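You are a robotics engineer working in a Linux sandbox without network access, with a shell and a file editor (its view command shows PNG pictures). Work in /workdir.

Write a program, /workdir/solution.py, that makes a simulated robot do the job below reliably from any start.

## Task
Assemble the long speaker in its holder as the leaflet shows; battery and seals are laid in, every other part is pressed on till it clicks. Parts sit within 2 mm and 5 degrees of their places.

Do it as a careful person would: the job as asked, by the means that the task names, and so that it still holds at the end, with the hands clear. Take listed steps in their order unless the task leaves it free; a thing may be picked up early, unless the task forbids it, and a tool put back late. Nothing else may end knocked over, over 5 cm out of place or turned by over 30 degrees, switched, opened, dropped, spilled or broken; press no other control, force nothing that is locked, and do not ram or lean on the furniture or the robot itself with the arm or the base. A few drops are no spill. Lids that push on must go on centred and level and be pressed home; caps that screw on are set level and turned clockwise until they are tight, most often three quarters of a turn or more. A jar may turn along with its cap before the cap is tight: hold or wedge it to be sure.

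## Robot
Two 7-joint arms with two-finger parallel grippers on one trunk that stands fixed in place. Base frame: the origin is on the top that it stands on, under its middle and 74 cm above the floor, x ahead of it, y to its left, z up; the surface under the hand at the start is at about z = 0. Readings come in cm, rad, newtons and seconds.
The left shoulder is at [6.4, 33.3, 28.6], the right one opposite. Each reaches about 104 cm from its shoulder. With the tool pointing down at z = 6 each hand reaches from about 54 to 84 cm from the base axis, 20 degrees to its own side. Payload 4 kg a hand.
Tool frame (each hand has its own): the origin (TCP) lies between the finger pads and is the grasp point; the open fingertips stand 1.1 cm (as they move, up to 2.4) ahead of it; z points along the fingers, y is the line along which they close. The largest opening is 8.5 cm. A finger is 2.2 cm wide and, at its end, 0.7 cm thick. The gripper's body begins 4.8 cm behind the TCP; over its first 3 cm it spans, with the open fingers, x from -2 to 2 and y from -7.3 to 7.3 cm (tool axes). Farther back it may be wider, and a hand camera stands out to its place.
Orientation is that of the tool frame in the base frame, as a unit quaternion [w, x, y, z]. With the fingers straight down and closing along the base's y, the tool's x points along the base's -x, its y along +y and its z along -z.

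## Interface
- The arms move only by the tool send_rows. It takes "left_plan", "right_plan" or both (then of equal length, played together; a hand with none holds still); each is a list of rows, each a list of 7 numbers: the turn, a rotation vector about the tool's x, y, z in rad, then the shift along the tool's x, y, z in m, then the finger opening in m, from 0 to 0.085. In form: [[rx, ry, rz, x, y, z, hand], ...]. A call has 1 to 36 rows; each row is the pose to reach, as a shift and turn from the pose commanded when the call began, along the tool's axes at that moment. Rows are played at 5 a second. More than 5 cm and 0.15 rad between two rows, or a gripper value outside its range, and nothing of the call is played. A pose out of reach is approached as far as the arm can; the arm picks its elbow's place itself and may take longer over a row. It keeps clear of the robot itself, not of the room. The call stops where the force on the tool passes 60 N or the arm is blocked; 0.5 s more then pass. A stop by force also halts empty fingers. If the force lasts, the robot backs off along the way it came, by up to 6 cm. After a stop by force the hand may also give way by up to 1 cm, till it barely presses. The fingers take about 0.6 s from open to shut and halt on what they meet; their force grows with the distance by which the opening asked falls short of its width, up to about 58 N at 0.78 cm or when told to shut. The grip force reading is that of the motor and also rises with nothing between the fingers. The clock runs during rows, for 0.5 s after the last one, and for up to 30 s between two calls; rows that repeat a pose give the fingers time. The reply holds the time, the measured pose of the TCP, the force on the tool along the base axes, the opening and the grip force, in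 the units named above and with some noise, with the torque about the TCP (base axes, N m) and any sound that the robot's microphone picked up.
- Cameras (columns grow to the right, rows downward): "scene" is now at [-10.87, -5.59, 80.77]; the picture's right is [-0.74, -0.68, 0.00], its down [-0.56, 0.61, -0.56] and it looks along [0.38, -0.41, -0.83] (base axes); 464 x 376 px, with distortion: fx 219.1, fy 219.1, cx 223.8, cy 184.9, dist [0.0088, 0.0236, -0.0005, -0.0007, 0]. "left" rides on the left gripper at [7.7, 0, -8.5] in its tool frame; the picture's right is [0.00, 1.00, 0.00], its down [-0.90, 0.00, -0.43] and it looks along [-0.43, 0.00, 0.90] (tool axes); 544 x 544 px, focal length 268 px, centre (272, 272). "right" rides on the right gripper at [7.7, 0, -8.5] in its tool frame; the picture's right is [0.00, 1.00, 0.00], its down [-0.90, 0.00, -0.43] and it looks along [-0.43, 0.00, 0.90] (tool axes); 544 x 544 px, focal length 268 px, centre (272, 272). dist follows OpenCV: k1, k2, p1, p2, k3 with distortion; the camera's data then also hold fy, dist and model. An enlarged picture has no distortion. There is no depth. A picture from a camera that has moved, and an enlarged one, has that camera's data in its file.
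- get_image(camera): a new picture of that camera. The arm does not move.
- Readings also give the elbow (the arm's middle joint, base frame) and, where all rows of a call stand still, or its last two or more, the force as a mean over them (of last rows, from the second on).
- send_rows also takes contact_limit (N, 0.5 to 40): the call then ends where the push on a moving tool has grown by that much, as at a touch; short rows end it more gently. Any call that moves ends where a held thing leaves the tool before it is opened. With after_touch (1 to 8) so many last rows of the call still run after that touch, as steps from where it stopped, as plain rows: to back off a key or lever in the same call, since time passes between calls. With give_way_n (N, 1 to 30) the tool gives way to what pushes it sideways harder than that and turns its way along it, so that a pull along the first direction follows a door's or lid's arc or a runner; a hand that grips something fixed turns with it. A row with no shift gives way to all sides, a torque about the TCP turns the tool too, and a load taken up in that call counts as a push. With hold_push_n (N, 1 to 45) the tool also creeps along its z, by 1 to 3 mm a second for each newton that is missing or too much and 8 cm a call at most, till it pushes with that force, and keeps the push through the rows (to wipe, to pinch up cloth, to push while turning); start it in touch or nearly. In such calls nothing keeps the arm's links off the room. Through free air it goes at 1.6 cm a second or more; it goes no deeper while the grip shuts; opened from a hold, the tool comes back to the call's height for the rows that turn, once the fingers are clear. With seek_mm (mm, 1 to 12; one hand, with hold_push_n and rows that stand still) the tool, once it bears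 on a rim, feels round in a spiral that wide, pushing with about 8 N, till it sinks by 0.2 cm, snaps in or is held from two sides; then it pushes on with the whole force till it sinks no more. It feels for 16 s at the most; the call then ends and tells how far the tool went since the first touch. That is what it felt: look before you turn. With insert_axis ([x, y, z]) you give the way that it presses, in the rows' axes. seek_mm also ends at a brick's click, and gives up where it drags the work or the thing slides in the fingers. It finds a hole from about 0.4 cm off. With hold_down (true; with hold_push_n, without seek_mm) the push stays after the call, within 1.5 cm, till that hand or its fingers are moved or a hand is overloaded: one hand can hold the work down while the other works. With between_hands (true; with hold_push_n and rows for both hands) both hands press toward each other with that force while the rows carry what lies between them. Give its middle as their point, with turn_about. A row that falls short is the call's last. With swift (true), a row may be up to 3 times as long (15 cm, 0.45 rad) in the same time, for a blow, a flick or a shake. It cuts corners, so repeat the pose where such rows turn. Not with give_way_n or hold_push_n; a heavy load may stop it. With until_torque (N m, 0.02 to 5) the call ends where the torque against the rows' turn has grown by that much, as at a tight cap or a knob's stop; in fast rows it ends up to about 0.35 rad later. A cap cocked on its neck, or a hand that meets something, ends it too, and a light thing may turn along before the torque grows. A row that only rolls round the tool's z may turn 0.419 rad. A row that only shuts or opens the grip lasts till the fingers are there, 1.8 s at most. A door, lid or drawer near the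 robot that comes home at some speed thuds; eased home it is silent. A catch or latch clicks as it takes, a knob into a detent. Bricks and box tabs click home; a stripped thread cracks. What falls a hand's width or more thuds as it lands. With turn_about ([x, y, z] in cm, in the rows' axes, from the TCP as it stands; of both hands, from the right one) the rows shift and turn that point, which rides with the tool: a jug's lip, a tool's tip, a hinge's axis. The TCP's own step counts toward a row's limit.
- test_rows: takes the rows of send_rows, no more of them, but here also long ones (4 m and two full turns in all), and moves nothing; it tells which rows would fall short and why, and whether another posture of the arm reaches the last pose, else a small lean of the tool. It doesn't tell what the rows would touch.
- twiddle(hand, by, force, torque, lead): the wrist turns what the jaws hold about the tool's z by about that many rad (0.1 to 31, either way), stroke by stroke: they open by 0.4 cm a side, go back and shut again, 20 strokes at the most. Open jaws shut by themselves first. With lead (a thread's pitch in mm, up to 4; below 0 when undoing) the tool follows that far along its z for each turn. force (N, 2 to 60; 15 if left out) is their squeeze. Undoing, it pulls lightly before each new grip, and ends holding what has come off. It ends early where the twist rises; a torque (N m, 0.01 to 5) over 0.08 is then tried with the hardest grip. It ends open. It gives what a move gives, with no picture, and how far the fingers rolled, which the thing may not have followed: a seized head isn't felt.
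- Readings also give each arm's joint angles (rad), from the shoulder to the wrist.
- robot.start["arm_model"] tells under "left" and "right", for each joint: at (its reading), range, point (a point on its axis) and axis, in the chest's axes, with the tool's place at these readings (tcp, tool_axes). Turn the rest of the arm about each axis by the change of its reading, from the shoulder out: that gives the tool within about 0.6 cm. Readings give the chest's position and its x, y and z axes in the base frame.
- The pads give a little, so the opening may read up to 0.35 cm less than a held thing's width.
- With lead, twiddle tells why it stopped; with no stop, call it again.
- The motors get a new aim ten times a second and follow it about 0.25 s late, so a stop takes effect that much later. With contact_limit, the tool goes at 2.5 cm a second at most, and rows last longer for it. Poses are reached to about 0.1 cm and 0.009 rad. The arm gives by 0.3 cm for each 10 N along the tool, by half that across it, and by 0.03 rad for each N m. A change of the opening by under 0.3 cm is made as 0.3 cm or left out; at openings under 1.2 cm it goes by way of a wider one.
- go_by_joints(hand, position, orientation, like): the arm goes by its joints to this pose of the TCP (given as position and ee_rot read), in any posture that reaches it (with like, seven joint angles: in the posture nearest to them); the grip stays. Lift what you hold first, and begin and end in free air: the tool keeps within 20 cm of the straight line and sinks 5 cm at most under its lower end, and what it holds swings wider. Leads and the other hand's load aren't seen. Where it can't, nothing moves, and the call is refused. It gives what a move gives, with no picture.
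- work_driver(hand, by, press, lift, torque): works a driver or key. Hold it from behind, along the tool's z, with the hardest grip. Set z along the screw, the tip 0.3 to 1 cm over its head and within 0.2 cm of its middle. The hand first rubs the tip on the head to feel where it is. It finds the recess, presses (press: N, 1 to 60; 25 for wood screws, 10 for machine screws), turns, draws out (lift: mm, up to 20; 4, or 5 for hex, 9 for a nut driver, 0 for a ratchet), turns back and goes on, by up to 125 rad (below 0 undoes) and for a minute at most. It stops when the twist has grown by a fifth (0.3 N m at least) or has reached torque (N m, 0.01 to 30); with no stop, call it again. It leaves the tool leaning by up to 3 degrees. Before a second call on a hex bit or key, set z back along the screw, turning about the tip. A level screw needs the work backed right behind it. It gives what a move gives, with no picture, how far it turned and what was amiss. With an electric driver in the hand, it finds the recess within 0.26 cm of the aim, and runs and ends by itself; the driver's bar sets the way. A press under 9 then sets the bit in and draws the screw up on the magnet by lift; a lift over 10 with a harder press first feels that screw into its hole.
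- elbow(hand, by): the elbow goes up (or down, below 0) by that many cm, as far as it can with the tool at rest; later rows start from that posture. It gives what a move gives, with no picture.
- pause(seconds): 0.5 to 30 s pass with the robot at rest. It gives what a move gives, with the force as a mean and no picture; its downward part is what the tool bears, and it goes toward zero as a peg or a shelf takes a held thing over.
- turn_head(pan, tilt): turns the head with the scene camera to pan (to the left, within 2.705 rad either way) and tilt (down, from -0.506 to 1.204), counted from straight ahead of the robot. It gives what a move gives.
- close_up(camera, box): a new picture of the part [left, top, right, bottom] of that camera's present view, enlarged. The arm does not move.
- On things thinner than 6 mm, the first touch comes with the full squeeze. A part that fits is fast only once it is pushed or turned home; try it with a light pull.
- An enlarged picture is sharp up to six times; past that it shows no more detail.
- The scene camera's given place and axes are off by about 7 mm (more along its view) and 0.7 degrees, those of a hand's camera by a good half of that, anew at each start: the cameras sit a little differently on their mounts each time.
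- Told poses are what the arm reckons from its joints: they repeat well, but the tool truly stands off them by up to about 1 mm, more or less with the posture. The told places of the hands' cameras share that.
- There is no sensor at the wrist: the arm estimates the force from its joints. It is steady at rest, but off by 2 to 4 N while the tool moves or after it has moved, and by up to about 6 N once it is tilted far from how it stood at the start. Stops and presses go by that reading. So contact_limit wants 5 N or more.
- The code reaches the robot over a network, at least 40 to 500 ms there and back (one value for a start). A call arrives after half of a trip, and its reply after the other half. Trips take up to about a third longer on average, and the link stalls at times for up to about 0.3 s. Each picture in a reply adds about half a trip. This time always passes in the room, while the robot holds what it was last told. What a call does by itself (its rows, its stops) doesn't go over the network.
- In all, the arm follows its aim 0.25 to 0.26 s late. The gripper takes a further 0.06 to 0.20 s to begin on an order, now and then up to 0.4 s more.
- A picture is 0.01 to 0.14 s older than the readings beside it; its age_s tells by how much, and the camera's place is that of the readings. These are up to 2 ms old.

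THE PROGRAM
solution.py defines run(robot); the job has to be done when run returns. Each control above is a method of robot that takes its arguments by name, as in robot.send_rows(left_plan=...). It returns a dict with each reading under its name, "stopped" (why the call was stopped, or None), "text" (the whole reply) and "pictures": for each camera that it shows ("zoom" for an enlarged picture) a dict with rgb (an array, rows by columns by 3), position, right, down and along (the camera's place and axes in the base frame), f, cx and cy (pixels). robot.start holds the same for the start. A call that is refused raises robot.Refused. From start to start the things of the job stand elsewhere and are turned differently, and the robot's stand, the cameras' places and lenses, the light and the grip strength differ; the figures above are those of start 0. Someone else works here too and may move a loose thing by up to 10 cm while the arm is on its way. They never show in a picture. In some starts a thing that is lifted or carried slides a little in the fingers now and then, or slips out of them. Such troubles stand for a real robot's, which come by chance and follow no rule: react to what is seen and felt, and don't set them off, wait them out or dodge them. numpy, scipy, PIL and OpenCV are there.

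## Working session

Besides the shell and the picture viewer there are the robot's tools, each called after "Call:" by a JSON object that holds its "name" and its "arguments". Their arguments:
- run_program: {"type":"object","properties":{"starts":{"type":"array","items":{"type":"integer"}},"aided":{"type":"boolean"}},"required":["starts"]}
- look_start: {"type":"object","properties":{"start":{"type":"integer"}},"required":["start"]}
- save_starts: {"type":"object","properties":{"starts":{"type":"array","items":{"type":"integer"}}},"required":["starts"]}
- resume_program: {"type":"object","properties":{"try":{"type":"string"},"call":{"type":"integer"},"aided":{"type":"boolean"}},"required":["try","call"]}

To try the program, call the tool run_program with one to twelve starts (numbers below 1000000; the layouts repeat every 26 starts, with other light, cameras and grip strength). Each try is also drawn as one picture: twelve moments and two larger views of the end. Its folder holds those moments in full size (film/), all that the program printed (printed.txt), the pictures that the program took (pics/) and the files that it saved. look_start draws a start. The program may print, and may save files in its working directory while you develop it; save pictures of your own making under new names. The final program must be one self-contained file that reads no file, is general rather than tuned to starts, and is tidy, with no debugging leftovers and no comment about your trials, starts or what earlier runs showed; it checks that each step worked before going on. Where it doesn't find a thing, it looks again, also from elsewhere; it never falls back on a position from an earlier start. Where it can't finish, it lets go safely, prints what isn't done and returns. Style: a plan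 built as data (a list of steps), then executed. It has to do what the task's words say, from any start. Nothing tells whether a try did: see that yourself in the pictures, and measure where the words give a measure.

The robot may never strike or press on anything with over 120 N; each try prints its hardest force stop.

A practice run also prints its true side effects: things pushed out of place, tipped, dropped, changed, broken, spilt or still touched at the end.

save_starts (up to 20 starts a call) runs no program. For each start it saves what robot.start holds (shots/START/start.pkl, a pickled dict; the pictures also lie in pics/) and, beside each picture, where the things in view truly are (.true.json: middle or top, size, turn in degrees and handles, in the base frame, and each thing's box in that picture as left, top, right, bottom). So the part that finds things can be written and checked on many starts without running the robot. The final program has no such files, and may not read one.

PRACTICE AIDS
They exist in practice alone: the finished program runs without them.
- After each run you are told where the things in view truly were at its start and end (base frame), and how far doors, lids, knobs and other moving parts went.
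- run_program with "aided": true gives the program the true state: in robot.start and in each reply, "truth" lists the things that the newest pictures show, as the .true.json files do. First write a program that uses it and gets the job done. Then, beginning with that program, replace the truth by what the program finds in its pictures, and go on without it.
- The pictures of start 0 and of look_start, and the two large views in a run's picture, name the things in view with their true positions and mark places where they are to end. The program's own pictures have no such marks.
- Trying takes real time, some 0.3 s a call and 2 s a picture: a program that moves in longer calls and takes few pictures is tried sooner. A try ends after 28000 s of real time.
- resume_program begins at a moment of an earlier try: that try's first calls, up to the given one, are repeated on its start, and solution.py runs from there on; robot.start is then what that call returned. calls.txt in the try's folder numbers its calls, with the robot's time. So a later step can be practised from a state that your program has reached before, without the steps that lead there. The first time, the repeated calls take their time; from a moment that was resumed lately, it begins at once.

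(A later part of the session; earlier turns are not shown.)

```bash
cd /workdir && cat src/d_arms.py src/e_room.py
```

```text
# ---------------------------------------------------------------- the arms

UPPER_ARM, FOREARM, WRIST_TO_TOOL = 42.08, 31.43, 30.95
SHOULDER = {"left": np.array([6.0, 33.0, 28.58]), "right": np.array([6.0, -33.0, 28.58])}
JOINT_SIGNS = {"left": np.array([-1, 1, 1, 1, 1, 1, 1]), "right": np.array([1, 1, -1, 1, -1, 1, -1])}
JOINT_LOW = np.array([-2.6, -0.25, 0, 0.3, -2.0, 0.2, -np.pi])
JOINT_HIGH = np.array([2.6, 1.6, 0, 2.5, 2.0, 1.95, np.pi])
HALF_TURN = np.diag([-1.0, -1.0, 1.0])
GIVE = np.array([0.015, 0.015, 0.03])


class Trouble(Exception):
    """A step did not go as it should."""


class OutOfReach(Trouble):
    """The arm could not follow a move in the posture that it had."""


def joints_for(side, tool):
    """The joint angles for a tool pose, with the elbow up; the arm is stretched where the pose is too far."""
    wrist = tool[:3, 3] - WRIST_TO_TOOL * tool[:3, 2] - SHOULDER[side]
    bend = np.clip((wrist @ wrist - UPPER_ARM ** 2 - FOREARM ** 2) / (2 * UPPER_ARM * FOREARM), -1, 1)
    elbow, swing = np.arccos(bend), np.arctan2(wrist[1], wrist[0])
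    lift = np.arctan2(np.hypot(*wrist[:2]), wrist[2]) - np.arctan2(FOREARM * np.sin(elbow), UPPER_ARM + FOREARM * bend)
    rest = (turn("z", swing) @ turn("y", lift + elbow)).T @ tool[:3, :3] @ HALF_TURN
    return np.array([swing, lift, 0, elbow, np.arctan2(rest[1, 2], rest[0, 2]), np.arccos(np.clip(rest[2, 2], -1, 1)),
                     np.arctan2(rest[2, 1], -rest[2, 0])])


def tool_at(side, joints):
    swing, lift, _, elbow = joints[:4]
    upper, fore = turn("z", swing) @ turn("y", lift), turn("z", swing) @ turn("y", lift + elbow)
    axes = fore @ turn("z", joints[4]) @ turn("y", joints[5]) @ turn("z", joints[6]) @ HALF_TURN
    return pose(SHOULDER[side] + UPPER_ARM * upper[:, 2] + FOREARM * fore[:, 2] + WRIST_TO_TOOL * axes[:, 2], axes)


def arm_balls(side, joints):
    """Balls that cover the upper arm and the forearm."""
    swing = turn("z", joints[0])
    elbow = SHOULDER[side] + UPPER_ARM * swing @ turn("y", joints[1])[:, 2]
    wrist = elbow + FOREARM * swing @ turn("y", joints[1] + joints[3])[:, 2]
    centres = np.vstack([np.linspace(SHOULDER[side], elbow, 6)[2:], np.linspace(elbow, wrist, 5)[1:]])
    return np.c_[centres, np.full(len(centres), 6.0)]


def reaches(side, tool, count=7):
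    joints = joints_for(side, tool)
    return ((JOINT_LOW <= joints) & (joints <= JOINT_HIGH))[:count].all()


def between(start, end, stride, swing=0.12):
    """Poses along the straight way from start to end, the end among them."""
    step = step_of(inverse(start) @ end)
    count = int(max(np.linalg.norm(step[:3]) / stride, np.linalg.norm(step[3:]) / swing)) + 1
    return [start @ nudge(step * (k + 1) / count) for k in range(count)]


class Hand:
    """One arm with its gripper and camera; held is the pose, in the tool's frame, of the part that it holds."""

    def __init__(self, robot, side):
        self.robot, self.side = robot, side
        self.mount_error, self.offset = None, np.zeros(3)
        self.opening, self.clicks = WIDE_OPEN, 0
        self.part, self.held = None, None
        self.read(robot.start)
        self.aim = self.reading

    @property
    def pose(self):
        return shifted(self.reading, self.offset)

    def read(self, reply):
        axes = Rotation.from_quat(np.roll(reply[self.side + "_ee_rot"], -1)).as_matrix()
        self.reading = pose(reply[self.side + "_position"], axes)
        self.force = np.array(reply[self.side + "_wrist_force"])
        self.width = reply[self.side + "_width"]
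        self.joints = reply[self.side + "_joint angles"] * JOINT_SIGNS[self.side]
        self.stopped = reply["stopped"]
        self.listen(reply)

    def listen(self, reply):
        self.clicks += "snap" in (reply.get("heard") or "")

    def feel_part(self):
        """Keeps track of the held part, and notices its loss."""
        if self.part:
            self.part.frame = self.pose @ self.held
            if self.width < self.opening + 0.12 or "left the tool" in (self.stopped or ""):
                self.part.lost, self.part = True, None
                raise Trouble("it is not between the fingers")

    def play(self, poses, loaded=False, **options):
        """Sends the tool through the poses in one call; tells why it was stopped, if it was."""
        goals = [shifted(goal, -self.offset) for goal in poses]
        steps = [step_of(inverse(self.aim) @ goal) for goal in goals]
        rows = [[*step[3:].tolist(), *(step[:3] / 100).tolist(), self.opening / 100] for step in steps]
        try:
            self.read(self.robot.send_rows(**{self.side + "_plan": rows}, **options))
        except self.robot.Refused as refusal:
            raise Trouble(f"a move of the {self.side} hand was refused: {refusal}") from None
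        lag = self.reading[:3, 3] - goals[-1][:3, 3]
        if loaded and not self.stopped:
            self.aim = goals[-1]
        elif self.stopped or np.linalg.norm(lag) > 0.4:
            self.aim = shifted(self.reading, -GIVE * self.force)
        elif np.linalg.norm(self.force) < 5:
            self.aim = shifted(pose(goals[-1][:3, 3], self.reading[:3, :3]), 0.35 * lag)
        else:
            self.aim = goals[-1]
        self.feel_part()
        return self.stopped

    def follow(self, waypoints, stride=3.0, **options):
        """Sends the tool along straight lines; a repeated waypoint is a rest."""
        poses = [shifted(self.aim, self.offset)]
        for waypoint in waypoints:
            poses += between(poses[-1], waypoint, stride)
        for chunk in (poses[first:first + 22] for first in range(1, len(poses), 22)):
            if self.play(chunk, **options) or np.linalg.norm(self.pose[:3, 3] - chunk[-1][:3, 3]) > 0.8:
                return self.stopped or "it fell short"
        return None

    def go(self, *waypoints, stride=3.0, **options):
        """A move that has to arrive."""
        stopped = self.follow([*waypoints, waypoints[-1]], stride, **options)
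        if stopped:
            raise (Trouble if self.stopped else OutOfReach)(f"the {self.side} hand did not arrive: {stopped}")

    def swing_to(self, joints):
        """Goes by the joints, which also puts the elbow up; tells whether the arm was willing to."""
        goal = tool_at(self.side, joints)
        orientation = np.roll(Rotation.from_matrix(goal[:3, :3]).as_quat(), 1).tolist()
        try:
            self.read(self.robot.go_by_joints(hand=self.side, position=goal[:3, 3].tolist(), orientation=orientation,
                                              like=(joints * JOINT_SIGNS[self.side]).tolist()))
        except self.robot.Refused:
            return False
        self.aim = self.reading if self.stopped else pose(goal[:3, 3], self.reading[:3, :3])
        self.feel_part()
        if self.stopped:
            raise Trouble(f"the {self.side} hand did not arrive: {self.stopped}")
        return True

    def lift_elbow(self):
        """Puts the elbow up again where it has drifted aside."""
        if abs(self.joints[2]) > 0.5:
            try:
                self.read(self.robot.elbow(hand=self.side, by=15))
            except self.robot.Refused:
                return
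            self.feel_part()

    def winding(self):
        """The whole turns that the last joint has made."""
        return 2 * np.pi * round((self.joints[6] - joints_for(self.side, self.pose)[6]) / (2 * np.pi))

    def rise(self, height, stride=1.5):
        self.go(shifted(self.pose, height * UP), stride=stride)

    def press(self, force, depth):
        """Presses straight down till a click, the force or the depth is reached, and lets up again."""
        start, rest, clicks = self.pose, self.force.clip(-2, 2), self.clicks
        lead, give = np.zeros(3), 0.035
        for _ in range(8):
            missing = force * UP + rest - self.force
            if self.clicks > clicks or missing[2] < 3 or start[2, 3] - self.pose[2, 3] > depth:
                break
            lead -= missing.clip(-14, 14) * (0.015, 0.015, 0.9 * give)
            if self.play([shifted(start, lead)] * 2, loaded=True):
                break
            give = np.clip((self.pose[2, 3] - start[2, 3] - lead[2]) / max(self.force[2] - rest[2], 3), 0.03, 0.1)
        self.play([at_height(start, self.pose[2, 3] + 0.05)] * 2)

    def set_opening(self, opening):
        self.opening = float(np.clip(opening, 0, WIDE_OPEN))
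        self.play([shifted(self.aim, self.offset)] * 2)

    def picture(self, box):
        reply = self.robot.close_up(camera=self.side, box=[float(edge) for edge in box])
        self.listen(reply)
        return reply["pictures"]["zoom"]

    def box_round(self, points):
        """The square part of the camera's view that holds the points."""
        seen = carry(inverse(self.pose @ MOUNT @ self.mount_error), points)
        pixels = np.clip(272 + 267.9 * seen[:, :2] / np.maximum(seen[:, 2:], 1), 0, 544)
        half = np.clip(np.ptp(pixels, axis=0).max() / 2 + 8, 46, 272)
        middle = np.clip((pixels.min(0) + pixels.max(0)) / 2, half, 544 - half)
        return np.r_[middle - half, middle + half]

    def view_of(self, picture):
        camera = camera_pose(picture)
        tool = camera @ inverse(MOUNT)
        self.offset = tool[:3, 3] - self.reading[:3, 3]
        return View(picture, camera @ self.mount_error, [(gripper_shape(round(self.width, 1)), tool)])

    def look_at(self, shape, frame, margin, things=()):
        """An enlarged view of a shape and of a margin round it."""
        points = carry(frame, shape.corners + margin * np.sign(shape.corners - shape.middle) * (1, 1, 0))
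        return self.view_of(self.picture(self.box_round(points))).among(things)

    def look_round(self):
        """The camera's whole view, put together from four enlarged pictures."""
        tiles = [[self.picture((x, y, x + 272, y + 272)) for x in (0, 272)] for y in (0, 272)]
        whole = np.vstack([np.hstack([tile["rgb"] for tile in row]) for row in tiles])
        return self.view_of({**tiles[0][0], "rgb": whole})

    def calibrate(self):
        """Finds how the camera really sits, from the edges of the open fingers."""
        boxes = ((40, 270, 230, 460), (314, 270, 504, 460), (182, 364, 362, 544))
        views = [View(self.picture(box), MOUNT) for box in boxes]
        rough = find(views, FingerEdges(), np.eye(4), (0.45, 0.45, 0.7, 0.004, 0.004, 0.005), MOUNT, 0.1).frame
        best = find(views, FingerEdges(), rough, (0.15, 0.15, 0.2, 0.006, 0.006, 0.006), rough @ MOUNT, 0.05)
        if best.match < 0.6:
            raise Trouble(f"the {self.side} camera does not see its fingers well")
        self.mount_error = inverse(best.frame @ MOUNT) @ MOUNT


# ---------------------------------------------------------------- keeping clear of things

TRUNK = Shape(50.0, *(rod(x, y, 12.2, 0, 33) for x, y, _ in SHOULDER.values()), rod(0, 0, 11.8, 0, 8),
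              Block(-2, 0, 19.4, 6.4, 6.5, 11.5), Block(-1.5, 0, 7, 4, 11, 35), Block(-6, 0, 10, 4, 35, 65),
              Block(-10, 0, 22, 22, 65, 95))
IDLE_ARM = Shape(50.0, rod(0, 0, 14.8, 22, 76))
# The walls, the shelf and the neighbouring job, in the holder's frame.
SURROUNDINGS = Shape(50.0, Block(81.5, 0, 40, 200, 0, 200), Block(0, 64.5, 300, 40, 0, 200), Block(42, -79, 80, 80, 0, 200),
                     Block(-39.7, 7.5, 20, 28, 0, 5), Block(-31.2, 7.5, 1.5, 21, 0, 14.8), Block(-85, 10, 80, 40, 0, 12),
                     Block(-80, 34, 90, 22, 0, 33))
LEAFLET = Shape(0.6, Block(0, 0, 42, 30.6, -0.6, 0, edges="top"))
LEAFLET_SLANT = np.radians(60)
DETOURS = (0, 0.6, 1.5, 2.2, 3, 4, 5, -2, 6, 7.5, -4, 10, -7, 14, -10, 18, 23, 28, 34)


def leaflet_frame(foot):
    """The leaflet's pose from that of the middle of its lower edge."""
    slant = Rotation.from_euler("x", LEAFLET_SLANT).as_matrix()
    return foot @ pose(slant @ (0, 15.3, 0), slant)


def clearance(balls, things):
    """The least distance from the balls (x, y, z, radius) to any of the (shape, frame) pairs, up to 3 cm."""
    least = 3.0
    for shape, frame in things:
        centres = carry(inverse(frame), balls[:, :3])
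        near = np.maximum(shape.low - centres, centres - shape.high).max(1) < balls[:, 3] + least
        if near.any():
            least = min(least, (shape.distance(centres[near]) - balls[near, 3]).min())
    return least


def placed(frame, balls):
    return np.c_[carry(frame, balls[:, :3]), balls[:, 3]]


def room_for(side, tool, balls, things):
    """The clearance of the hand's balls and of its arm at a tool pose."""
    idle = IDLE_ARM, pose(SHOULDER[side] * (1, -1, 0))
    return clearance(np.vstack([placed(tool, balls), arm_balls(side, joints_for(side, tool))]), [idle, *things])


def as_balls(points, radius=0.0):
    return np.c_[points, np.full(len(points), radius)]


def balls_of(shape):
    """Points all over a shape's bounding box, as balls."""
    return as_balls(grid(shape.low, shape.high, 1.5))


def bottom(tool, balls):
    return (placed(tool, balls) @ (0, 0, 1, -1)).min()


def lifted(side, tool, balls, things, floor):
    """The tool pose raised till the hand is over the floor, or as far towards that as there is room."""
    needed = min(room_for(side, tool, balls, things), 1.0) - 0.2
    while bottom(tool, balls) < floor:
        higher = shifted(tool, 1.5 * UP)
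        if not reaches(side, higher, 6) or room_for(side, higher, balls, things) < needed:
            break
        tool = higher
    return tool


def postures(stops, stride):
    """Joint angles along straight lines through the stops, the first one left out."""
    return [joints for first, last in zip(stops, stops[1:])
            for joints in np.linspace(first, last, int(np.abs(last - first)[:6].max() / stride) + 2)[1:]]


def bends(first, last):
    """Lists of postures to pass between two others: none, then ever wider and higher ones."""
    yield []
    chance = np.random.default_rng(0)
    for size in np.linspace(0.1, 1, 150):
        for count in (1, 2):
            on_line = first + np.sort(chance.random((count, 1)), axis=0) * (last - first)
            aside = chance.normal((0, -0.5, 0, 0, 0, 0.3, 0), (0.4, 0.4, 0, 0.6, 0.3, 0.4, 0.5), (count, 7))
            yield list(np.clip(on_line + size * aside, np.r_[JOINT_LOW[:6], -9], np.r_[JOINT_HIGH[:6], 9]))


def swing_route(hand, goal, balls, things, floor):
    """A tool pose over the hand, and postures from there to over the goal; none where there is no way."""
    ends = [lifted(hand.side, tool, balls, things, floor) for tool in (hand.pose, goal)]
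    first, last = (joints_for(hand.side, tool) for tool in ends)
    first[6] += hand.winding()
    lowest = min(floor - 1, *(bottom(tool, balls) - 0.5 for tool in ends))
    spare = [room_for(hand.side, tool, balls, things) - 0.2 for tool in ends]

    def clear(joints):
        tool = tool_at(hand.side, joints)
        needed = min(2.0, *(room + 3 * np.abs(joints - end)[:6].max() for room, end in zip(spare, (first, last))))
        return bottom(tool, balls) > lowest and room_for(hand.side, tool, balls, things) > needed

    for stops in ([first, *between_ends, last] for between_ends in bends(first, last)):
        if all(clear(joints) for count in (5, 50) for a, b in zip(stops, stops[1:]) for joints in np.linspace(a, b, count)):
            return ends[0], postures(stops, 0.9)
    return ends[0], []


def safe_height(side, tool, balls, things, floor, margin, detours):
    """The tool pose moved up or down as little as it takes to be in reach and clear of everything, if it can be."""
    lowest = floor + tool[2, 3] - bottom(tool, balls)
    for change in detours:
        there = at_height(tool, max(lowest, tool[2, 3]) + change)
        if there[2, 3] >= lowest and reaches(side, there, 6) and room_for(side, there, balls, things) > margin:
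            return there
    return None


def courses(hand, goal):
    """Lists of tool poses from the hand to the goal: the straight one, then ever longer ones with a bend."""
    start, joints = hand.pose, joints_for(hand.side, goal) - joints_for(hand.side, hand.pose)
    spin = joints[0] - joints[6] + hand.winding()
    spin += (yaw_of(goal) - yaw_of(start) - spin + np.pi) % (2 * np.pi) - np.pi
    tilt = step_of(inverse(start) @ pose(start[:3, 3], turn("z", -spin) @ goal[:3, :3]))
    height = min(start[2, 3], goal[2, 3])
    first, last = np.r_[start[:2, 3], 0], np.r_[goal[:2, 3], 1]
    strides = np.array([2, 2, 0.1 / max(abs(spin), np.linalg.norm(tilt), 0.01)])

    def through(*stops):
        marks = [a + (b - a) * share for a, b in zip(stops, stops[1:])
                 for share in np.linspace(0, 1, int(np.abs((b - a) / strides).max()) + 1, endpoint=False)]
        return [flat_pose(x, y, height, spin * share) @ pose(axes=start[:3, :3]) @ nudge(tilt * share)
                for x, y, share in [*marks, last]]

    yield through(first, last)
    bends = [np.array([x, y]) for x in range(12, 53, 8) for y in range(-72, 73, 8)]
    bends.sort(key=lambda bend: np.linalg.norm(bend - first[:2]) ** 2 + np.linalg.norm(bend - last[:2]) ** 2)
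    for bend in bends[:50]:
        yield through(first, np.r_[bend, 0.5], last)
        yield through(first, np.r_[bend, 0], np.r_[bend, 1], last)


def route(hand, goal, balls, things, floor):
    """Tool poses from over the hand to over the goal, each at a safe height; none where there is no way."""
    for (margin, detours), course in product(((0.8, DETOURS[:11]), (0.8, DETOURS), (0.1, DETOURS)), courses(hand, goal)):
        way = list(takewhile(lambda tool: tool is not None,
                             (safe_height(hand.side, tool, balls, things, floor, margin, detours) for tool in course)))
        if len(way) == len(course):
            return [at_height(tool, max(near[2, 3] for near in way[max(k - 2, 0):k + 3])) for k, tool in enumerate(way)]
    return []


# ---------------------------------------------------------------- choosing how to hold a part

LEANS = np.radians([0, 5, -5, 10, -10, 15, -15, 20, -20, 25, -25, 30, -30, 35, 40, 45, 50])
HOVER = 4.5
APPROACH = 0.7
PAD = grid(np.array([-1.1, 0, -2]), np.array([1.1, 0, 0]), 0.05)


@dataclass(frozen=True, eq=False)
class Hold:
    """One way to hold a part: the hand, the grip, the lean about the closing line and the tool's pose in the part's frame."""
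    side: str
    grip: Grip
    lean: float
    tool: np.ndarray

    @property
    def cost(self):
        return (self.lean / (0.2 if self.lean > 0 else 0.15)) ** 2 + self.grip.cost

    def resembles(self, other):
        return other is not None and self.side == other.side and np.abs(self.tool - other.tool).max() < 0.25


def tool_on(grip, flip, lean):
    """The tool's pose in a grip, with the camera on one side or, if flipped, on the other."""
    axes = turn("z", grip.direction + (np.pi / 2 if flip else -np.pi / 2)) @ DOWN @ turn("y", lean)
    pad = (PAD + tip_ahead(grip.width) * UP) @ axes.T
    height = grip.low - pad[:, 2].min()
    patch = pad[pad[:, 2] + height <= grip.high].mean(0)
    return pose((grip.x - patch[0], grip.y - patch[1], height), axes)


@cache
def holds_of(kind, grips):
    return [Hold(side, grip, lean, tool_on(grip, flip, lean)) for lean in LEANS for side in SHOULDER for grip in grips
            for flip in (False, True) if not flip or grip.x or grip.y or kind.turns == 1]


def twins(kind, frame):
    """The frames in which the part looks as it does in this one."""
    return [frame @ flat_pose(0, 0, 0, 2 * np.pi * k / kind.turns) for k in range(kind.turns)]


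def ways_up(kind, frame):
    return [frame, turned_about(frame, kind.shape.middle, np.pi * frame[:3, 0])] if kind.reversible else [frame]


def twin_like(kind, frame, other):
    """Of all the frames in which the part looks as in this one, the one that is turned most like the other."""
    frame = max(ways_up(kind, frame), key=lambda way: way[:3, 2] @ other[:3, 2])
    axes, step = frame[:3, :3].T @ other[:3, :3], 1e-6 if kind.turns == ROUND else 2 * np.pi / kind.turns
    return frame @ flat_pose(0, 0, 0, step * round(np.arctan2(axes[1, 0] - axes[0, 1], axes[0, 0] + axes[1, 1]) / step))


def grip_on(skin, low, aside):
    """A grip along x on a skin's points, down to a height and aside of the origin; none where it would not hold."""
    under = skin[(np.abs(skin[:, 1] - aside) < 1.15) & (skin[:, 2] > low - 0.05)]
    inner = under[(np.abs(under[:, 1] - aside) < 0.85) & (under[:, 2] > low + 0.27)]
    if len(inner) < 8 or not np.ptp(under[:, 0]) - 0.15 < np.ptp(inner[:, 0]) < WIDE_OPEN - APPROACH:
        return None
    patches = [inner[side * inner[:, 0] > (side * inner[:, 0]).max() - 0.07, 1:] for side in BOTH]
    start, end = np.max([patch.min(0) for patch in patches], 0), np.min([patch.max(0) for patch in patches], 0)
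    width, (y, height) = np.ptp(inner[:, 0]), (start + end) / 2
    skew = np.linalg.norm(np.maximum(start - end, 0)) / max(width, 0.1)
    cost = 25 * skew + 12 * max(0.8 - (max(end[1], height) - low), 0) + 0.5 * abs(y) + 1.5 * abs(y - aside)
    return None if skew > 0.6 else Grip(inner[:, 0].min() + width / 2, ALONG, round(width, 1), low, max(end[1], height),
                                        seats=False, y=aside, cost=cost)


def grabs(kind, frame):
    """Holds by which a part can be taken however it lies: a ring by its wall, the others by opposite sides."""
    shape = kind.shape
    if kind is SEAL:
        holds = [replace(hold, tool=twin @ hold.tool) for hold in holds_of(kind, kind.grips) for twin in twins(kind, np.eye(4))]
        return [hold for hold in holds if (frame @ hold.tool)[2, 2] < -0.7]
    level = facing(frame[:3, 2])[:, 1] if kind.turns == ROUND else frame[:3, np.abs(frame[2, :3]).argmin()]
    holds = []
    for yaw in np.arctan2(level[1], level[0]) + np.arange(0, np.pi, np.pi / 12):
        base = inverse(frame) @ flat_pose(*carry(frame, shape.middle)[:2], 0, yaw)
        skin = carry(inverse(base), shape.skin)
        lows = np.linspace(skin[:, 2].min() + 0.05, skin[:, 2].max() - 0.45, 4)
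        grips = (grip_on(skin, low, share * shape.radius) for low in lows for share in (0, 0.3, -0.3, 0.6, -0.6))
        for grip, flip, lean in product(filter(None, grips), (False, True), LEANS[np.r_[0, 3:17]]):
            holds += [Hold(side, grip, lean, base @ tool_on(grip, flip, lean)) for side in SHOULDER]
    return holds


def straddles(kind, frame, hold):
    """Whether the open fingers come down clear of the part itself."""
    balls = placed(frame @ hold.tool, gripper_balls(round(hold.grip.width + APPROACH, 2)))
    return clearance(np.vstack([balls + (0, 0, height, 0) for height in (0, 0.3, 0.7)]), [(kind.shape, frame)]) > 0.15


def turned_up(kind, frame, hold):
    """The part's frame after the hold has turned it as far towards upright as the hand can lean."""
    def turned(way):
        axis, up = (frame @ hold.tool)[:3, 1], way[:3, 2]
        angle = (np.arctan2(np.cross(up, UP) @ axis, up[2] - (up @ axis) * axis[2]) + 2.2) % (2 * np.pi) - 2.2
        return nudge(np.r_[0, 0, 0, axis * np.clip(angle, -0.66 - hold.lean, 1.19 - hold.lean)]) @ frame

    return min(map(turned, ways_up(kind, frame)), key=lambda result: lean_of(kind, result))


def lean_of(kind, frame):
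    """How far the part is from upright."""
    return min(tilt_of(frame), np.pi - tilt_of(frame)) if kind.reversible else tilt_of(frame)


def landing(kind, frame, hold):
    """The part's frame, turned as it is, over the origin and as low as the table lets the hold go; and its drop."""
    frame = shifted(frame, -np.r_[carry(frame, kind.shape.middle)[:2], carry(frame, kind.shape.skin)[:, 2].min()])
    drop = -min(0, *(bottom(frame @ hold.tool, gripper_balls(round(hold.grip.width + more, 2))) for more in (0, 1.0)))
    return shifted(frame, drop * UP), drop


def strain(side, tool, opening, things, needed):
    """How awkward it is to bring the tool straight down to a pose; infinite where it cannot be done."""
    path = [shifted(tool, height * UP) for height in (0, HOVER + 2, 1.2, 3)]
    if not all(reaches(side, there) for there in path[:2]):
        return np.inf
    balls, room = gripper_balls(round(opening, 2)), 3.0
    for there in path:
        room = min(room, room_for(side, there, balls, things))
        if room < needed or bottom(there, balls) < -0.1:
            return np.inf
    joints, wrist_room = joints_for(side, tool), room_for(side, path[1], balls[balls[:, 3] > 2.5], things)
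    return (2 * max(0.6 - room, 0) + 40 * max(min(needed + 0.4, 0.1) - room, 0) + 0.7 * (3 - wrist_room)
            + 2 * max(abs(joints[6]) - 2, 0) ** 2 + 6 * max(0.8 - joints[3], 0) + 5 * max(abs(joints[0]) - 1.7, 0))


def best_twin(hold, frames, opening, things, needed, wrist=None):
    """The strain and the frame of the handiest of a part's twin frames, for the last joint at that angle if given."""
    costs = [strain(hold.side, frame @ hold.tool, opening, things, needed)
             + (0 if wrist is None else 0.3 * abs(joints_for(hold.side, frame @ hold.tool)[6] - wrist)) for frame in frames]
    return min(costs), frames[int(np.argmin(costs))]
```

```bash
cd /workdir && cat src/f_survey.py src/f_tumbled.py src/g_scene.py
```

```text
# ---------------------------------------------------------------- finding things on the table

# For each colour: the logarithms of red and of blue over green (up to twice these), their leeway, and green's range.
COLOURS = {"orange": ((0.5, -0.65), 0.4, 40, 230), "red": ((0.6, -0.12), 0.4, 12, 160),
           "blue": ((-0.45, 0.38), 0.42, 30, 230), "green": ((-0.65, -0.45), 0.45, 30, 210),
           "copper": ((0.35, -0.55), 0.5, 25, 261), "black": ((0, -0.03), 0.3, 0, 145),
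           "white": ((0, -0.05), 0.27, 90, 261)}
FIRST_OUTLOOKS = [(side, pose((38.3, y, 43.5), turn("z", np.pi) @ DOWN))
                  for side, y in (("right", -25), ("right", -10), ("left", 10), ("right", -35))]


@cache
def outlooks():
    """Hands and tool poses from which to look over the table."""
    return [(side, pose(SHOULDER[side] * (1, 1, 0) + turn("z", swing) @ (out, 0, height), turn("z", swing + yaw) @ DOWN))
            for side in SHOULDER for swing in np.linspace(-2.1, 2.1, 15)
            for out, height in ((27, 26), (27, 38), (37, 38), (44, 24), (54, 20)) for yaw in (np.pi, 2.1, -2.1, 1.2, -1.2)]


def in_sight(tool, spots, things):
    """How well the camera on a tool at this pose would see each of the spots, from 0 to 1."""
    camera, spots = tool @ MOUNT, spots + 0.5 * UP
    local, rays = carry(inverse(camera), spots), camera[:3, 3] - spots
    worth = (np.abs(local[:, :2]).max(1) < 0.9 * local[:, 2]) * np.clip(55 * rays[:, 2] / (rays ** 2).sum(1), 0, 1) ** 2
    for shape, frame in [(gripper_shape(WIDE_OPEN), tool), *things]:
        back, seen = inverse(frame), worth > 0
        worth[seen] *= ~shape.hides(carry(back, camera[:3, 3]), carry(back, spots[seen]), 0.2)
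    return worth


def likely_places(view, shape, turns, spots):
    """Frames on the table among the spots where the view's edges are like those of the shape; the best first."""
    cell = 0.13 if shape.radius < 6 else 0.3
    low, high = spots[:, :2].min(0) - shape.radius - 1, spots[:, :2].max(0) + shape.radius + 1
    axes = [a + cell * np.arange(fft.next_fast_len(int((b - a) / cell))) for a, b in zip(low, high)]
    cells = np.stack(np.meshgrid(*axes), axis=-1)
    points, directions = shape.edges_seen(1e4 * UP)
    yaws = np.linspace(0, 2 * np.pi / turns, 1 if turns == ROUND else int(min(3 * shape.radius / cell, 72) / turns), endpoint=False)
    spectra = np.zeros((len(yaws), *cells.shape[:2]), np.complex64)
    layers = np.round(points[:, 2] / 0.7)
    for here in (layers == layer for layer in set(layers) if (layers == layer).mean() > 0.15):
        field = edge_spectrum(view, np.dstack([cells, np.full(cells.shape[:2], points[here, 2].mean())]))
        for spectrum, yaw in zip(spectra, yaws):
            back = turn("z", -yaw)
            spectrum += field * pattern_spectrum(points[here] @ back / cell, directions[here] @ back, field.shape)
    scores = fft.ifft2(spectra).real
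    best = scores.max(0)
    peaks = np.argwhere((best == cv2.dilate(best, np.ones((9, 9)))) & (best > 0.08 * len(points)))
    frames = [flat_pose(*cells[row, column], 0, yaws[scores[:, row, column].argmax()])
              for row, column in sorted(peaks, key=lambda peak: -best[tuple(peak)])]
    return [frame for frame in frames if np.linalg.norm(spots - frame[:3, 3], axis=1).min() < 2.2]


def edge_spectrum(view, points):
    """The spectrum of the unexplained edges that the view shows on a flat grid of points."""
    pixels = view.project(points)
    edges = edge_field(sample(view.tone, pixels)) * view.unexplained(pixels)[..., None]
    return fft.fft2(cv2.GaussianBlur(edges, (0, 0), 0.9).view(np.complex64)[..., 0])


def pattern_spectrum(points, directions, size):
    """What to multiply an edge spectrum by, to match it with edges at these points of its grid."""
    pattern = np.zeros(size, np.complex64)
    columns, rows, _ = np.rint(points).astype(int).T
    np.add.at(pattern, (rows, columns), -doubled(directions) @ (1, 1j))
    return fft.fft2(pattern).conj()


def colours_fit(view, shape, frame):
    """Whether the shape's faces are in view and have their colours, glare aside."""
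    eye = carry(inverse(frame), view.eye)
    for colour, points in shape.paint.items():
        points = carry(frame, points[~shape.hides(eye, points)])
        seen = view.shows(points)
        if len(points) < 5:
            continue
        if seen.sum() <= 0.4 * len(seen):
            return False
        red, green, blue = sample(view.rgb, view.project(points[None, seen]))[0].T + 5.0
        hue, leeway, darkest, brightest = COLOURS[colour]
        off = np.linalg.norm(np.log([red / green, blue / green]).T[:, None] - np.outer(np.linspace(1, 2, 9), hue), axis=2)
        if np.mean((off.min(1) < leeway) & (darkest < green) & (green < brightest)) < 0.3:
            return False
    return True


def sightings(view, shape, turns, spots):
    """Fits of the shape to unknown things that the view shows upright on the table; the best borne out first."""
    likely = (frame for frame in likely_places(view, shape, turns, spots)
              if clearance(as_balls(carry(frame, [shape.high[2] * UP])), view.known) > 0.25 and colours_fit(view, shape, frame))
    frames = [fit([view], shape, frame, lying_leeway(turns), reach=0.3).frame for frame in islice(likely, 6)]
    return sorted((Fit(frame, view.evidence(shape, frame)) for frame in frames), key=lambda found: -found.match)


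def locate(view, kind, frame):
    """Fits the kind to what lies upright near the frame, and tells how well the view bears that out."""
    frame = find([view], kind.shape, frame, lying_leeway(kind.turns)).frame
    return Fit(frame, view.evidence(kind.shape, frame))


def recognise(view, kind, place):
    """The best fit of the kind to what lies upright on the table near the place."""
    spots = place * (1, 1, 0) + lattice(*[np.linspace(-0.6, 0.6, 5) * kind.shape.radius] * 2)
    fits = [locate(view, kind, seen.frame @ flat_pose(0, 0, 0, yaw))
            for seen in sightings(view, kind.shape, kind.turns, spots)[:1]
            for yaw in ((0, np.pi) if kind.turns == 1 else (0,))]
    return max(fits, key=lambda found: found.match, default=Fit(pose(place), 0.0))


def lying_leeway(turns):
    """How far a thing on the table may be from where it seems to lie."""
    return 0.3, 0.3, 0.03, 0.003, 0.003, 0.08 * (turns != ROUND)


def lattice(xs, ys):
    return np.array([(x, y, 0) for x in xs for y in ys], float)


# ---------------------------------------------------------------- finding a part that has fallen

PATCH, CELLS_PER_RADIUS = 80, 16


def odd_places(view):
    """Places where the view shows unexplained edges that run in more than one direction, each with a strength."""
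    field = edge_field(view.tone)
    view.unexplained(np.zeros((1, 1, 2)))
    field *= cv2.erode(view.mask, np.ones((3, 3)))[..., None]
    field *= np.linalg.norm(field, axis=2, keepdims=True)
    amount, bias = (cv2.GaussianBlur(part, (0, 0), 9) for part in (np.linalg.norm(field, axis=2), field))
    strength = amount - np.linalg.norm(bias, axis=2)
    peaks = np.argwhere((strength == cv2.dilate(strength, np.ones((21, 21)))) & (strength > 0.04))
    return [(view.spot_behind(peak[::-1]), strength[tuple(peak)]) for peak in peaks]


@cache
def aspects(kind):
    """How a kind looks from all sides: the axes of each view, the spectra of the edges in it, and their lengths."""
    shape, views = kind.shape, []
    for polar in np.linspace(0, np.pi, 19 if kind.turns == ROUND else 13):
        count = 1 if kind.turns == ROUND else max(4 * round(6 * np.sin(polar)) // kind.turns, 1)
        views += [turn("z", 2 * np.pi * k / count / kind.turns) @ turn("y", polar) for k in range(count)]
    spectra, lengths = [], []
    for axes in views:
        points, directions = shape.edges_seen(shape.middle + 30 * axes[:, 2])
        points, directions = (points - shape.middle) @ axes, directions @ axes
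        points *= 30 / (30 - points[:, 2:]) * CELLS_PER_RADIUS / shape.radius
        spectra.append(pattern_spectrum(points, directions, (PATCH, PATCH)))
        lengths.append((directions[:, :2] ** 2).sum())
    return views, np.array(spectra), np.array(lengths)


def guesses(view, kind, place):
    """Frames near the place, turned any way, in which the kind's edges are like those in the view; the best first."""
    shape, (views, spectra, lengths), scored = kind.shape, aspects(kind), []
    steps = (np.arange(PATCH) - PATCH / 2) * shape.radius / CELLS_PER_RADIUS
    cells = np.stack(np.meshgrid(steps, steps, [0]), axis=-1)[:, :, 0]
    view, near = view.among([]), np.linalg.norm(cells, axis=2) < shape.radius + 0.5
    view.tone = cv2.GaussianBlur(view.tone, (0, 0), 0.3 * (steps[1] - steps[0]) * view.focal / view.depth(place))
    for roll in np.linspace(0, 2 * np.pi, 30, endpoint=False):
        plane = pose(place, facing(view.eye - place) @ turn("z", roll))
        scores = fft.ifft2(edge_spectrum(view, carry(plane, cells)) * spectra).real[:, near]
        scored += [(score.max() / np.sqrt(length), plane, cells[near][score.argmax()], axes)
                   for score, length, axes in zip(scores, lengths, views)]
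    chosen = []
    for _, plane, middle, axes in sorted(scored, key=lambda entry: -entry[0]):
        frame = plane @ pose(middle, axes.T) @ pose(-shape.middle)
        if all(angle_between(twin_like(kind, frame, other), other) > 0.4 for other in chosen):
            chosen.append(frame)
            yield frame


def rested(view, shape, frame):
    """The frame moved along the line of sight to the nearest place where the shape rests on something."""
    middle, skin = carry(frame, shape.middle), carry(frame, shape.skin)
    sight = unit(middle - view.eye)
    steps = np.arange(-7, 0.01, 0.07) / -sight[2] - skin[:, 2].min() / sight[2]
    slim = (skin + (middle - skin) * (1, 1, 0) * 0.12 / shape.radius)[::len(skin) // 300 + 1]
    near = [thing for thing in view.known[1:] if clearance(as_balls(middle + np.outer(steps, sight), shape.radius), [thing]) < 0]
    free = np.array([clearance(as_balls(slim + step * sight), near) > -0.05 for step in steps])
    return shifted(frame, min(steps[free & ~np.r_[free[1:], False]], key=abs, default=0) * sight)


def squared(kind, frame):
    """The frame turned about the part's middle so that those of its axes that are nearly level are quite so."""
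    up = frame[2, :3]
    sizes = np.r_[[np.hypot(*up[:2])] * 2, abs(up[2])] if kind.turns == ROUND else np.abs(up)
    nearly_up = frame[:3, :3] @ unit(up * (sizes > 0.33))
    return turned_about(frame, kind.shape.middle, -np.arccos(min(nearly_up[2], 1)) * facing(nearly_up)[:, 1])


def refined(view, shape, frame):
    """Fits the shape to what lies near the frame, however it is turned, and sets it on what is under it."""
    frame = rested(view, shape, frame)
    for depth, swing in ((0.7, 0.12), (0.05, 0.05)):
        middle = carry(frame, shape.middle)
        leeway, pivot = (0.12, 0.12, depth, swing, swing, swing), pose(middle, facing(view.eye - middle))
        frame = rested(view, shape, find([view], shape, frame, leeway, pivot, max(0.02 * shape.radius, 0.05)).frame)
    return frame


def merit(view, shape, frame):
    """How much more speaks for the shape lying in this frame than against it."""
    return (view.support(shape, frame)[1] - 0.35).sum() * shape.spacing * min(view.evidence(shape, frame) / 0.4, 1)


def realigned(view, shape, frame, leeway=(0.2, 0.2, 0.1, 0, 0, 0.06)):
    """Fits the shape to what lies near the frame, leaning as it does there."""
    frame = rested(view, shape, frame)
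    return find([view], shape, frame, leeway, pose(carry(frame, shape.middle))).frame


def identify(view, kind, place, earlier=None):
    """The best fit of the kind to what lies near the place, however it lies; a square lie is the likelier one.

    An earlier look, as a view and the frame found in it, has its say too.
    """
    shape = kind.shape
    frames = [recognise(view, kind, place).frame, *(refined(view, shape, frame) for frame in islice(guesses(view, kind, place), 7))]
    frames = sorted(frames, key=lambda frame: -merit(view, shape, frame))[:3]
    frames += [realigned(view, shape, earlier[1])] if earlier else []
    squares = [realigned(view, shape, realigned(view, shape, squared(kind, frame)), (0.05, 0.05, 0.01, 0, 0, 0.02))
               for frame in frames]
    merits = np.array([merit(view, shape, frame) for frame in frames + squares])
    if earlier:
        merits += [merit(earlier[0], shape, realigned(earlier[0], shape, frame)) for frame in frames + squares]
    frame = (frames + squares)[np.argmax(merits * np.repeat([1, 1.2], len(frames)))]
    frame = min(ways_up(kind, frame), key=tilt_of)
    return Fit(frame, view.evidence(shape, frame) * colours_fit(view, shape, frame))


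# ---------------------------------------------------------------- the plan

@dataclass(frozen=True)
class Step:
    """A part and its seat (x, y, z of its underside) in the shell's frame.

    Once it is less than entry over the seat it is past every edge that could catch it. A part that does not click is
    only laid in; a ring goes over a collar of the given radius.
    """
    name: str
    kind: Kind
    seat: tuple
    entry: float
    free_along: bool = False
    clicks: bool = True
    collar: float = 0.0


PLAN = [
    Step("battery", BATTERY, (-5.0, 0, 1.2), 0.35, clicks=False),
    Step("battery clip", CLIP, (-3.6, 0, 1.9), 0.3, free_along=True),
    Step("board", BOARD, (4.8, 0, 1.8), 0.35),
    Step("module", MODULE, (2.1, 0, 1.96), 0.27, free_along=True),
    Step("baffle", BAFFLE, (0, 0, 4.23), 0.35),
    Step("first seal", SEAL, (-6.6, 0, 5.23), 0.55, clicks=False, collar=1.8),
    Step("second seal", SEAL, (2.8, 0, 5.23), 0.55, clicks=False, collar=1.8),
    Step("first driver", DRIVER, (-6.6, 0, 3.78), 0.45),
    Step("second driver", DRIVER, (2.8, 0, 3.78), 0.45),
    Step("bass disc", DISC, (-1.9, 0, 4.73), 0.3),
    Step("button", BUTTON, (7.6, -1.5, 5.35), 0.4),
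    Step("knob", KNOB, (7.6, 1.1, 5.35), 0.4),
    Step("grille", GRILLE, (-1.9, 0, 5.23), 0.35),
]


@cache
def assembly(steps):
    """The shell with the parts of these steps in their seats."""
    return Shape(0.1, *SHELL.blocks, *(block.moved(*step.seat) for step in steps for block in step.kind.shape.blocks))


@cache
def in_holder(steps):
    return Shape(0.15, *assembly(steps).blocks, *HOLDER.blocks)


# ---------------------------------------------------------------- what lies where

REGRIP_COST, CLEARING_COST = 5.0, 20.0
UPRIGHT = 0.04


@dataclass(eq=False)
class Part:
    """A loose part. One that has fallen keeps the view in which it was found; a doubtful one may be something else."""
    kind: Kind
    frame: np.ndarray
    view: View = None
    doubtful: bool = False
    lost: bool = False

    @property
    def middle(self):
        return carry(self.frame, self.kind.shape.middle)


class Scene:
    """The furniture, the shell with the steps done so far, and the loose parts that have been seen."""

    def __init__(self):
        self.furniture = [(TRUNK, np.eye(4))]
        self.bench, self.shell = None, None
        self.loose, self.done, self.decoys = [], (), []

    def things(self, without=None):
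        built = [] if self.shell is None else [(assembly(self.done), self.shell), (HOLDER, self.shell)]
        return self.furniture + built + [(part.kind.shape, part.frame) for part in self.loose if part is not without]

    def obstacles(self, without):
        """The things as a passing hand takes them: all but the furniture are solid boxes."""
        return self.furniture + [(shape.hull, frame) for shape, frame in self.things(without)[len(self.furniture):]]

    def parts(self, kind):
        return [part for part in self.loose if part.kind is kind]

    def missing(self, kind):
        return sum(step.kind is kind for step in PLAN[len(self.done):]) > len(self.parts(kind))

    def over_shell(self, place):
        return HOLDER.box.outside(carry(inverse(self.shell), place)) < 0

    def align(self, view):
        """Puts the shell where this view shows it, so that what else the view shows fits in with it."""
        found = find([view], in_holder(self.done), self.shell, (0.25, 0.25, 0.02, 0, 0, 0.003), grain=0.08)
        if found.match > 0.45 and len(view.edges(in_holder(self.done), found.frame)[0]) > 80:
            self.shell = on_table(found.frame)

    def taken(self, kind, frame):
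        """Whether something known lies at the frame that could be mistaken for a part of this kind."""
        seats = [self.shell @ pose(step.seat) for step in self.done if step.kind is kind]
        return any(gap(other, frame) < 1.2 for other in [*seats, *self.decoys, *(part.frame for part in self.loose)])

    def table_spots(self):
        """Places on the table where a part might lie."""
        spots = carry(self.bench, lattice(range(-30, 58, 3), range(-33, 41, 3)))
        fixed = [*self.furniture, (HOLDER, self.shell)]
        return spots[[clearance(np.array([[*spot[:2], 0.5, 0]]), fixed) > 0.2 for spot in spots]]

    def shell_spots(self):
        """Places on the holder and the shell where a part might have fallen, each as high as what is there."""
        spots = lattice(np.arange(-11, 11.1, 2.75), (-4.3, 0, 4.3)) + 0.8 * UP
        for block in assembly(self.done).blocks:
            spots[:, 2] = np.maximum(spots[:, 2], block.top * (block.outside(spots) < 0))
        return carry(self.shell, spots)

    def free_places(self, part):
        """Places on the table where the part can lie with room round it, the nearest first."""
        places = carry(self.bench, lattice(range(-24, 41, 4), range(-24, 21, 4)))
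        places = [place for place in places if clearance(as_balls([place], part.kind.shape.radius), self.things(part)) > 2.5]
        return sorted(places, key=lambda place: np.linalg.norm(place - [part.middle, self.shell[:3, 3]], axis=1).sum())

    def spot_for(self, part, first, lie=np.eye(4), second=None):
        """A frame at which the first hold can lay the part down in that lie, and the second can take it up."""
        things, start = self.things(part), joints_for(first.side, part.frame @ first.tool)
        for place in self.free_places(part):
            frames = [flat_pose(*place, yaw) @ lie for yaw in np.arange(0, 2 * np.pi, np.pi / 12)]
            for frame in sorted(frames, key=lambda frame: np.abs(joints_for(first.side, frame @ first.tool) - start).max()):
                if best_twin(first, [frame], first.grip.width + 1.0, things, 0.8)[0] < 1.5 and (second is None or best_twin(
                        second, twins(part.kind, frame) if tilt_of(lie) < UPRIGHT else [frame],
                        second.grip.width + 1.0, things, 0.8)[0] < 1.5):
                    return frame
        return None

    def pick_strain(self, hold, part, frames, slack=0.0):
        """Loose things may be brushed aside for a pick, but not the shell or the holder."""
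        inside = CAVITY.outside(carry(inverse(self.shell), part.middle)) < 0
        things = [*self.things(part), (THICK_WALLS if inside else SHELL.hull, self.shell)]
        needed = (-0.03 if self.over_shell(part.middle) else -0.3) - slack
        return best_twin(hold, frames, hold.grip.width + APPROACH, things, needed)

    def seat_strain(self, hold, step, part, wrist=None):
        if not hold.grip.seats:
            return np.inf, None
        frames = twins(step.kind, self.shell @ pose(step.seat + hold.grip.drop * UP))[:1 if hold.grip.slide else None]
        return best_twin(hold, frames, hold.grip.width + hold.grip.slack, self.things(part), -0.03, wrist)
```

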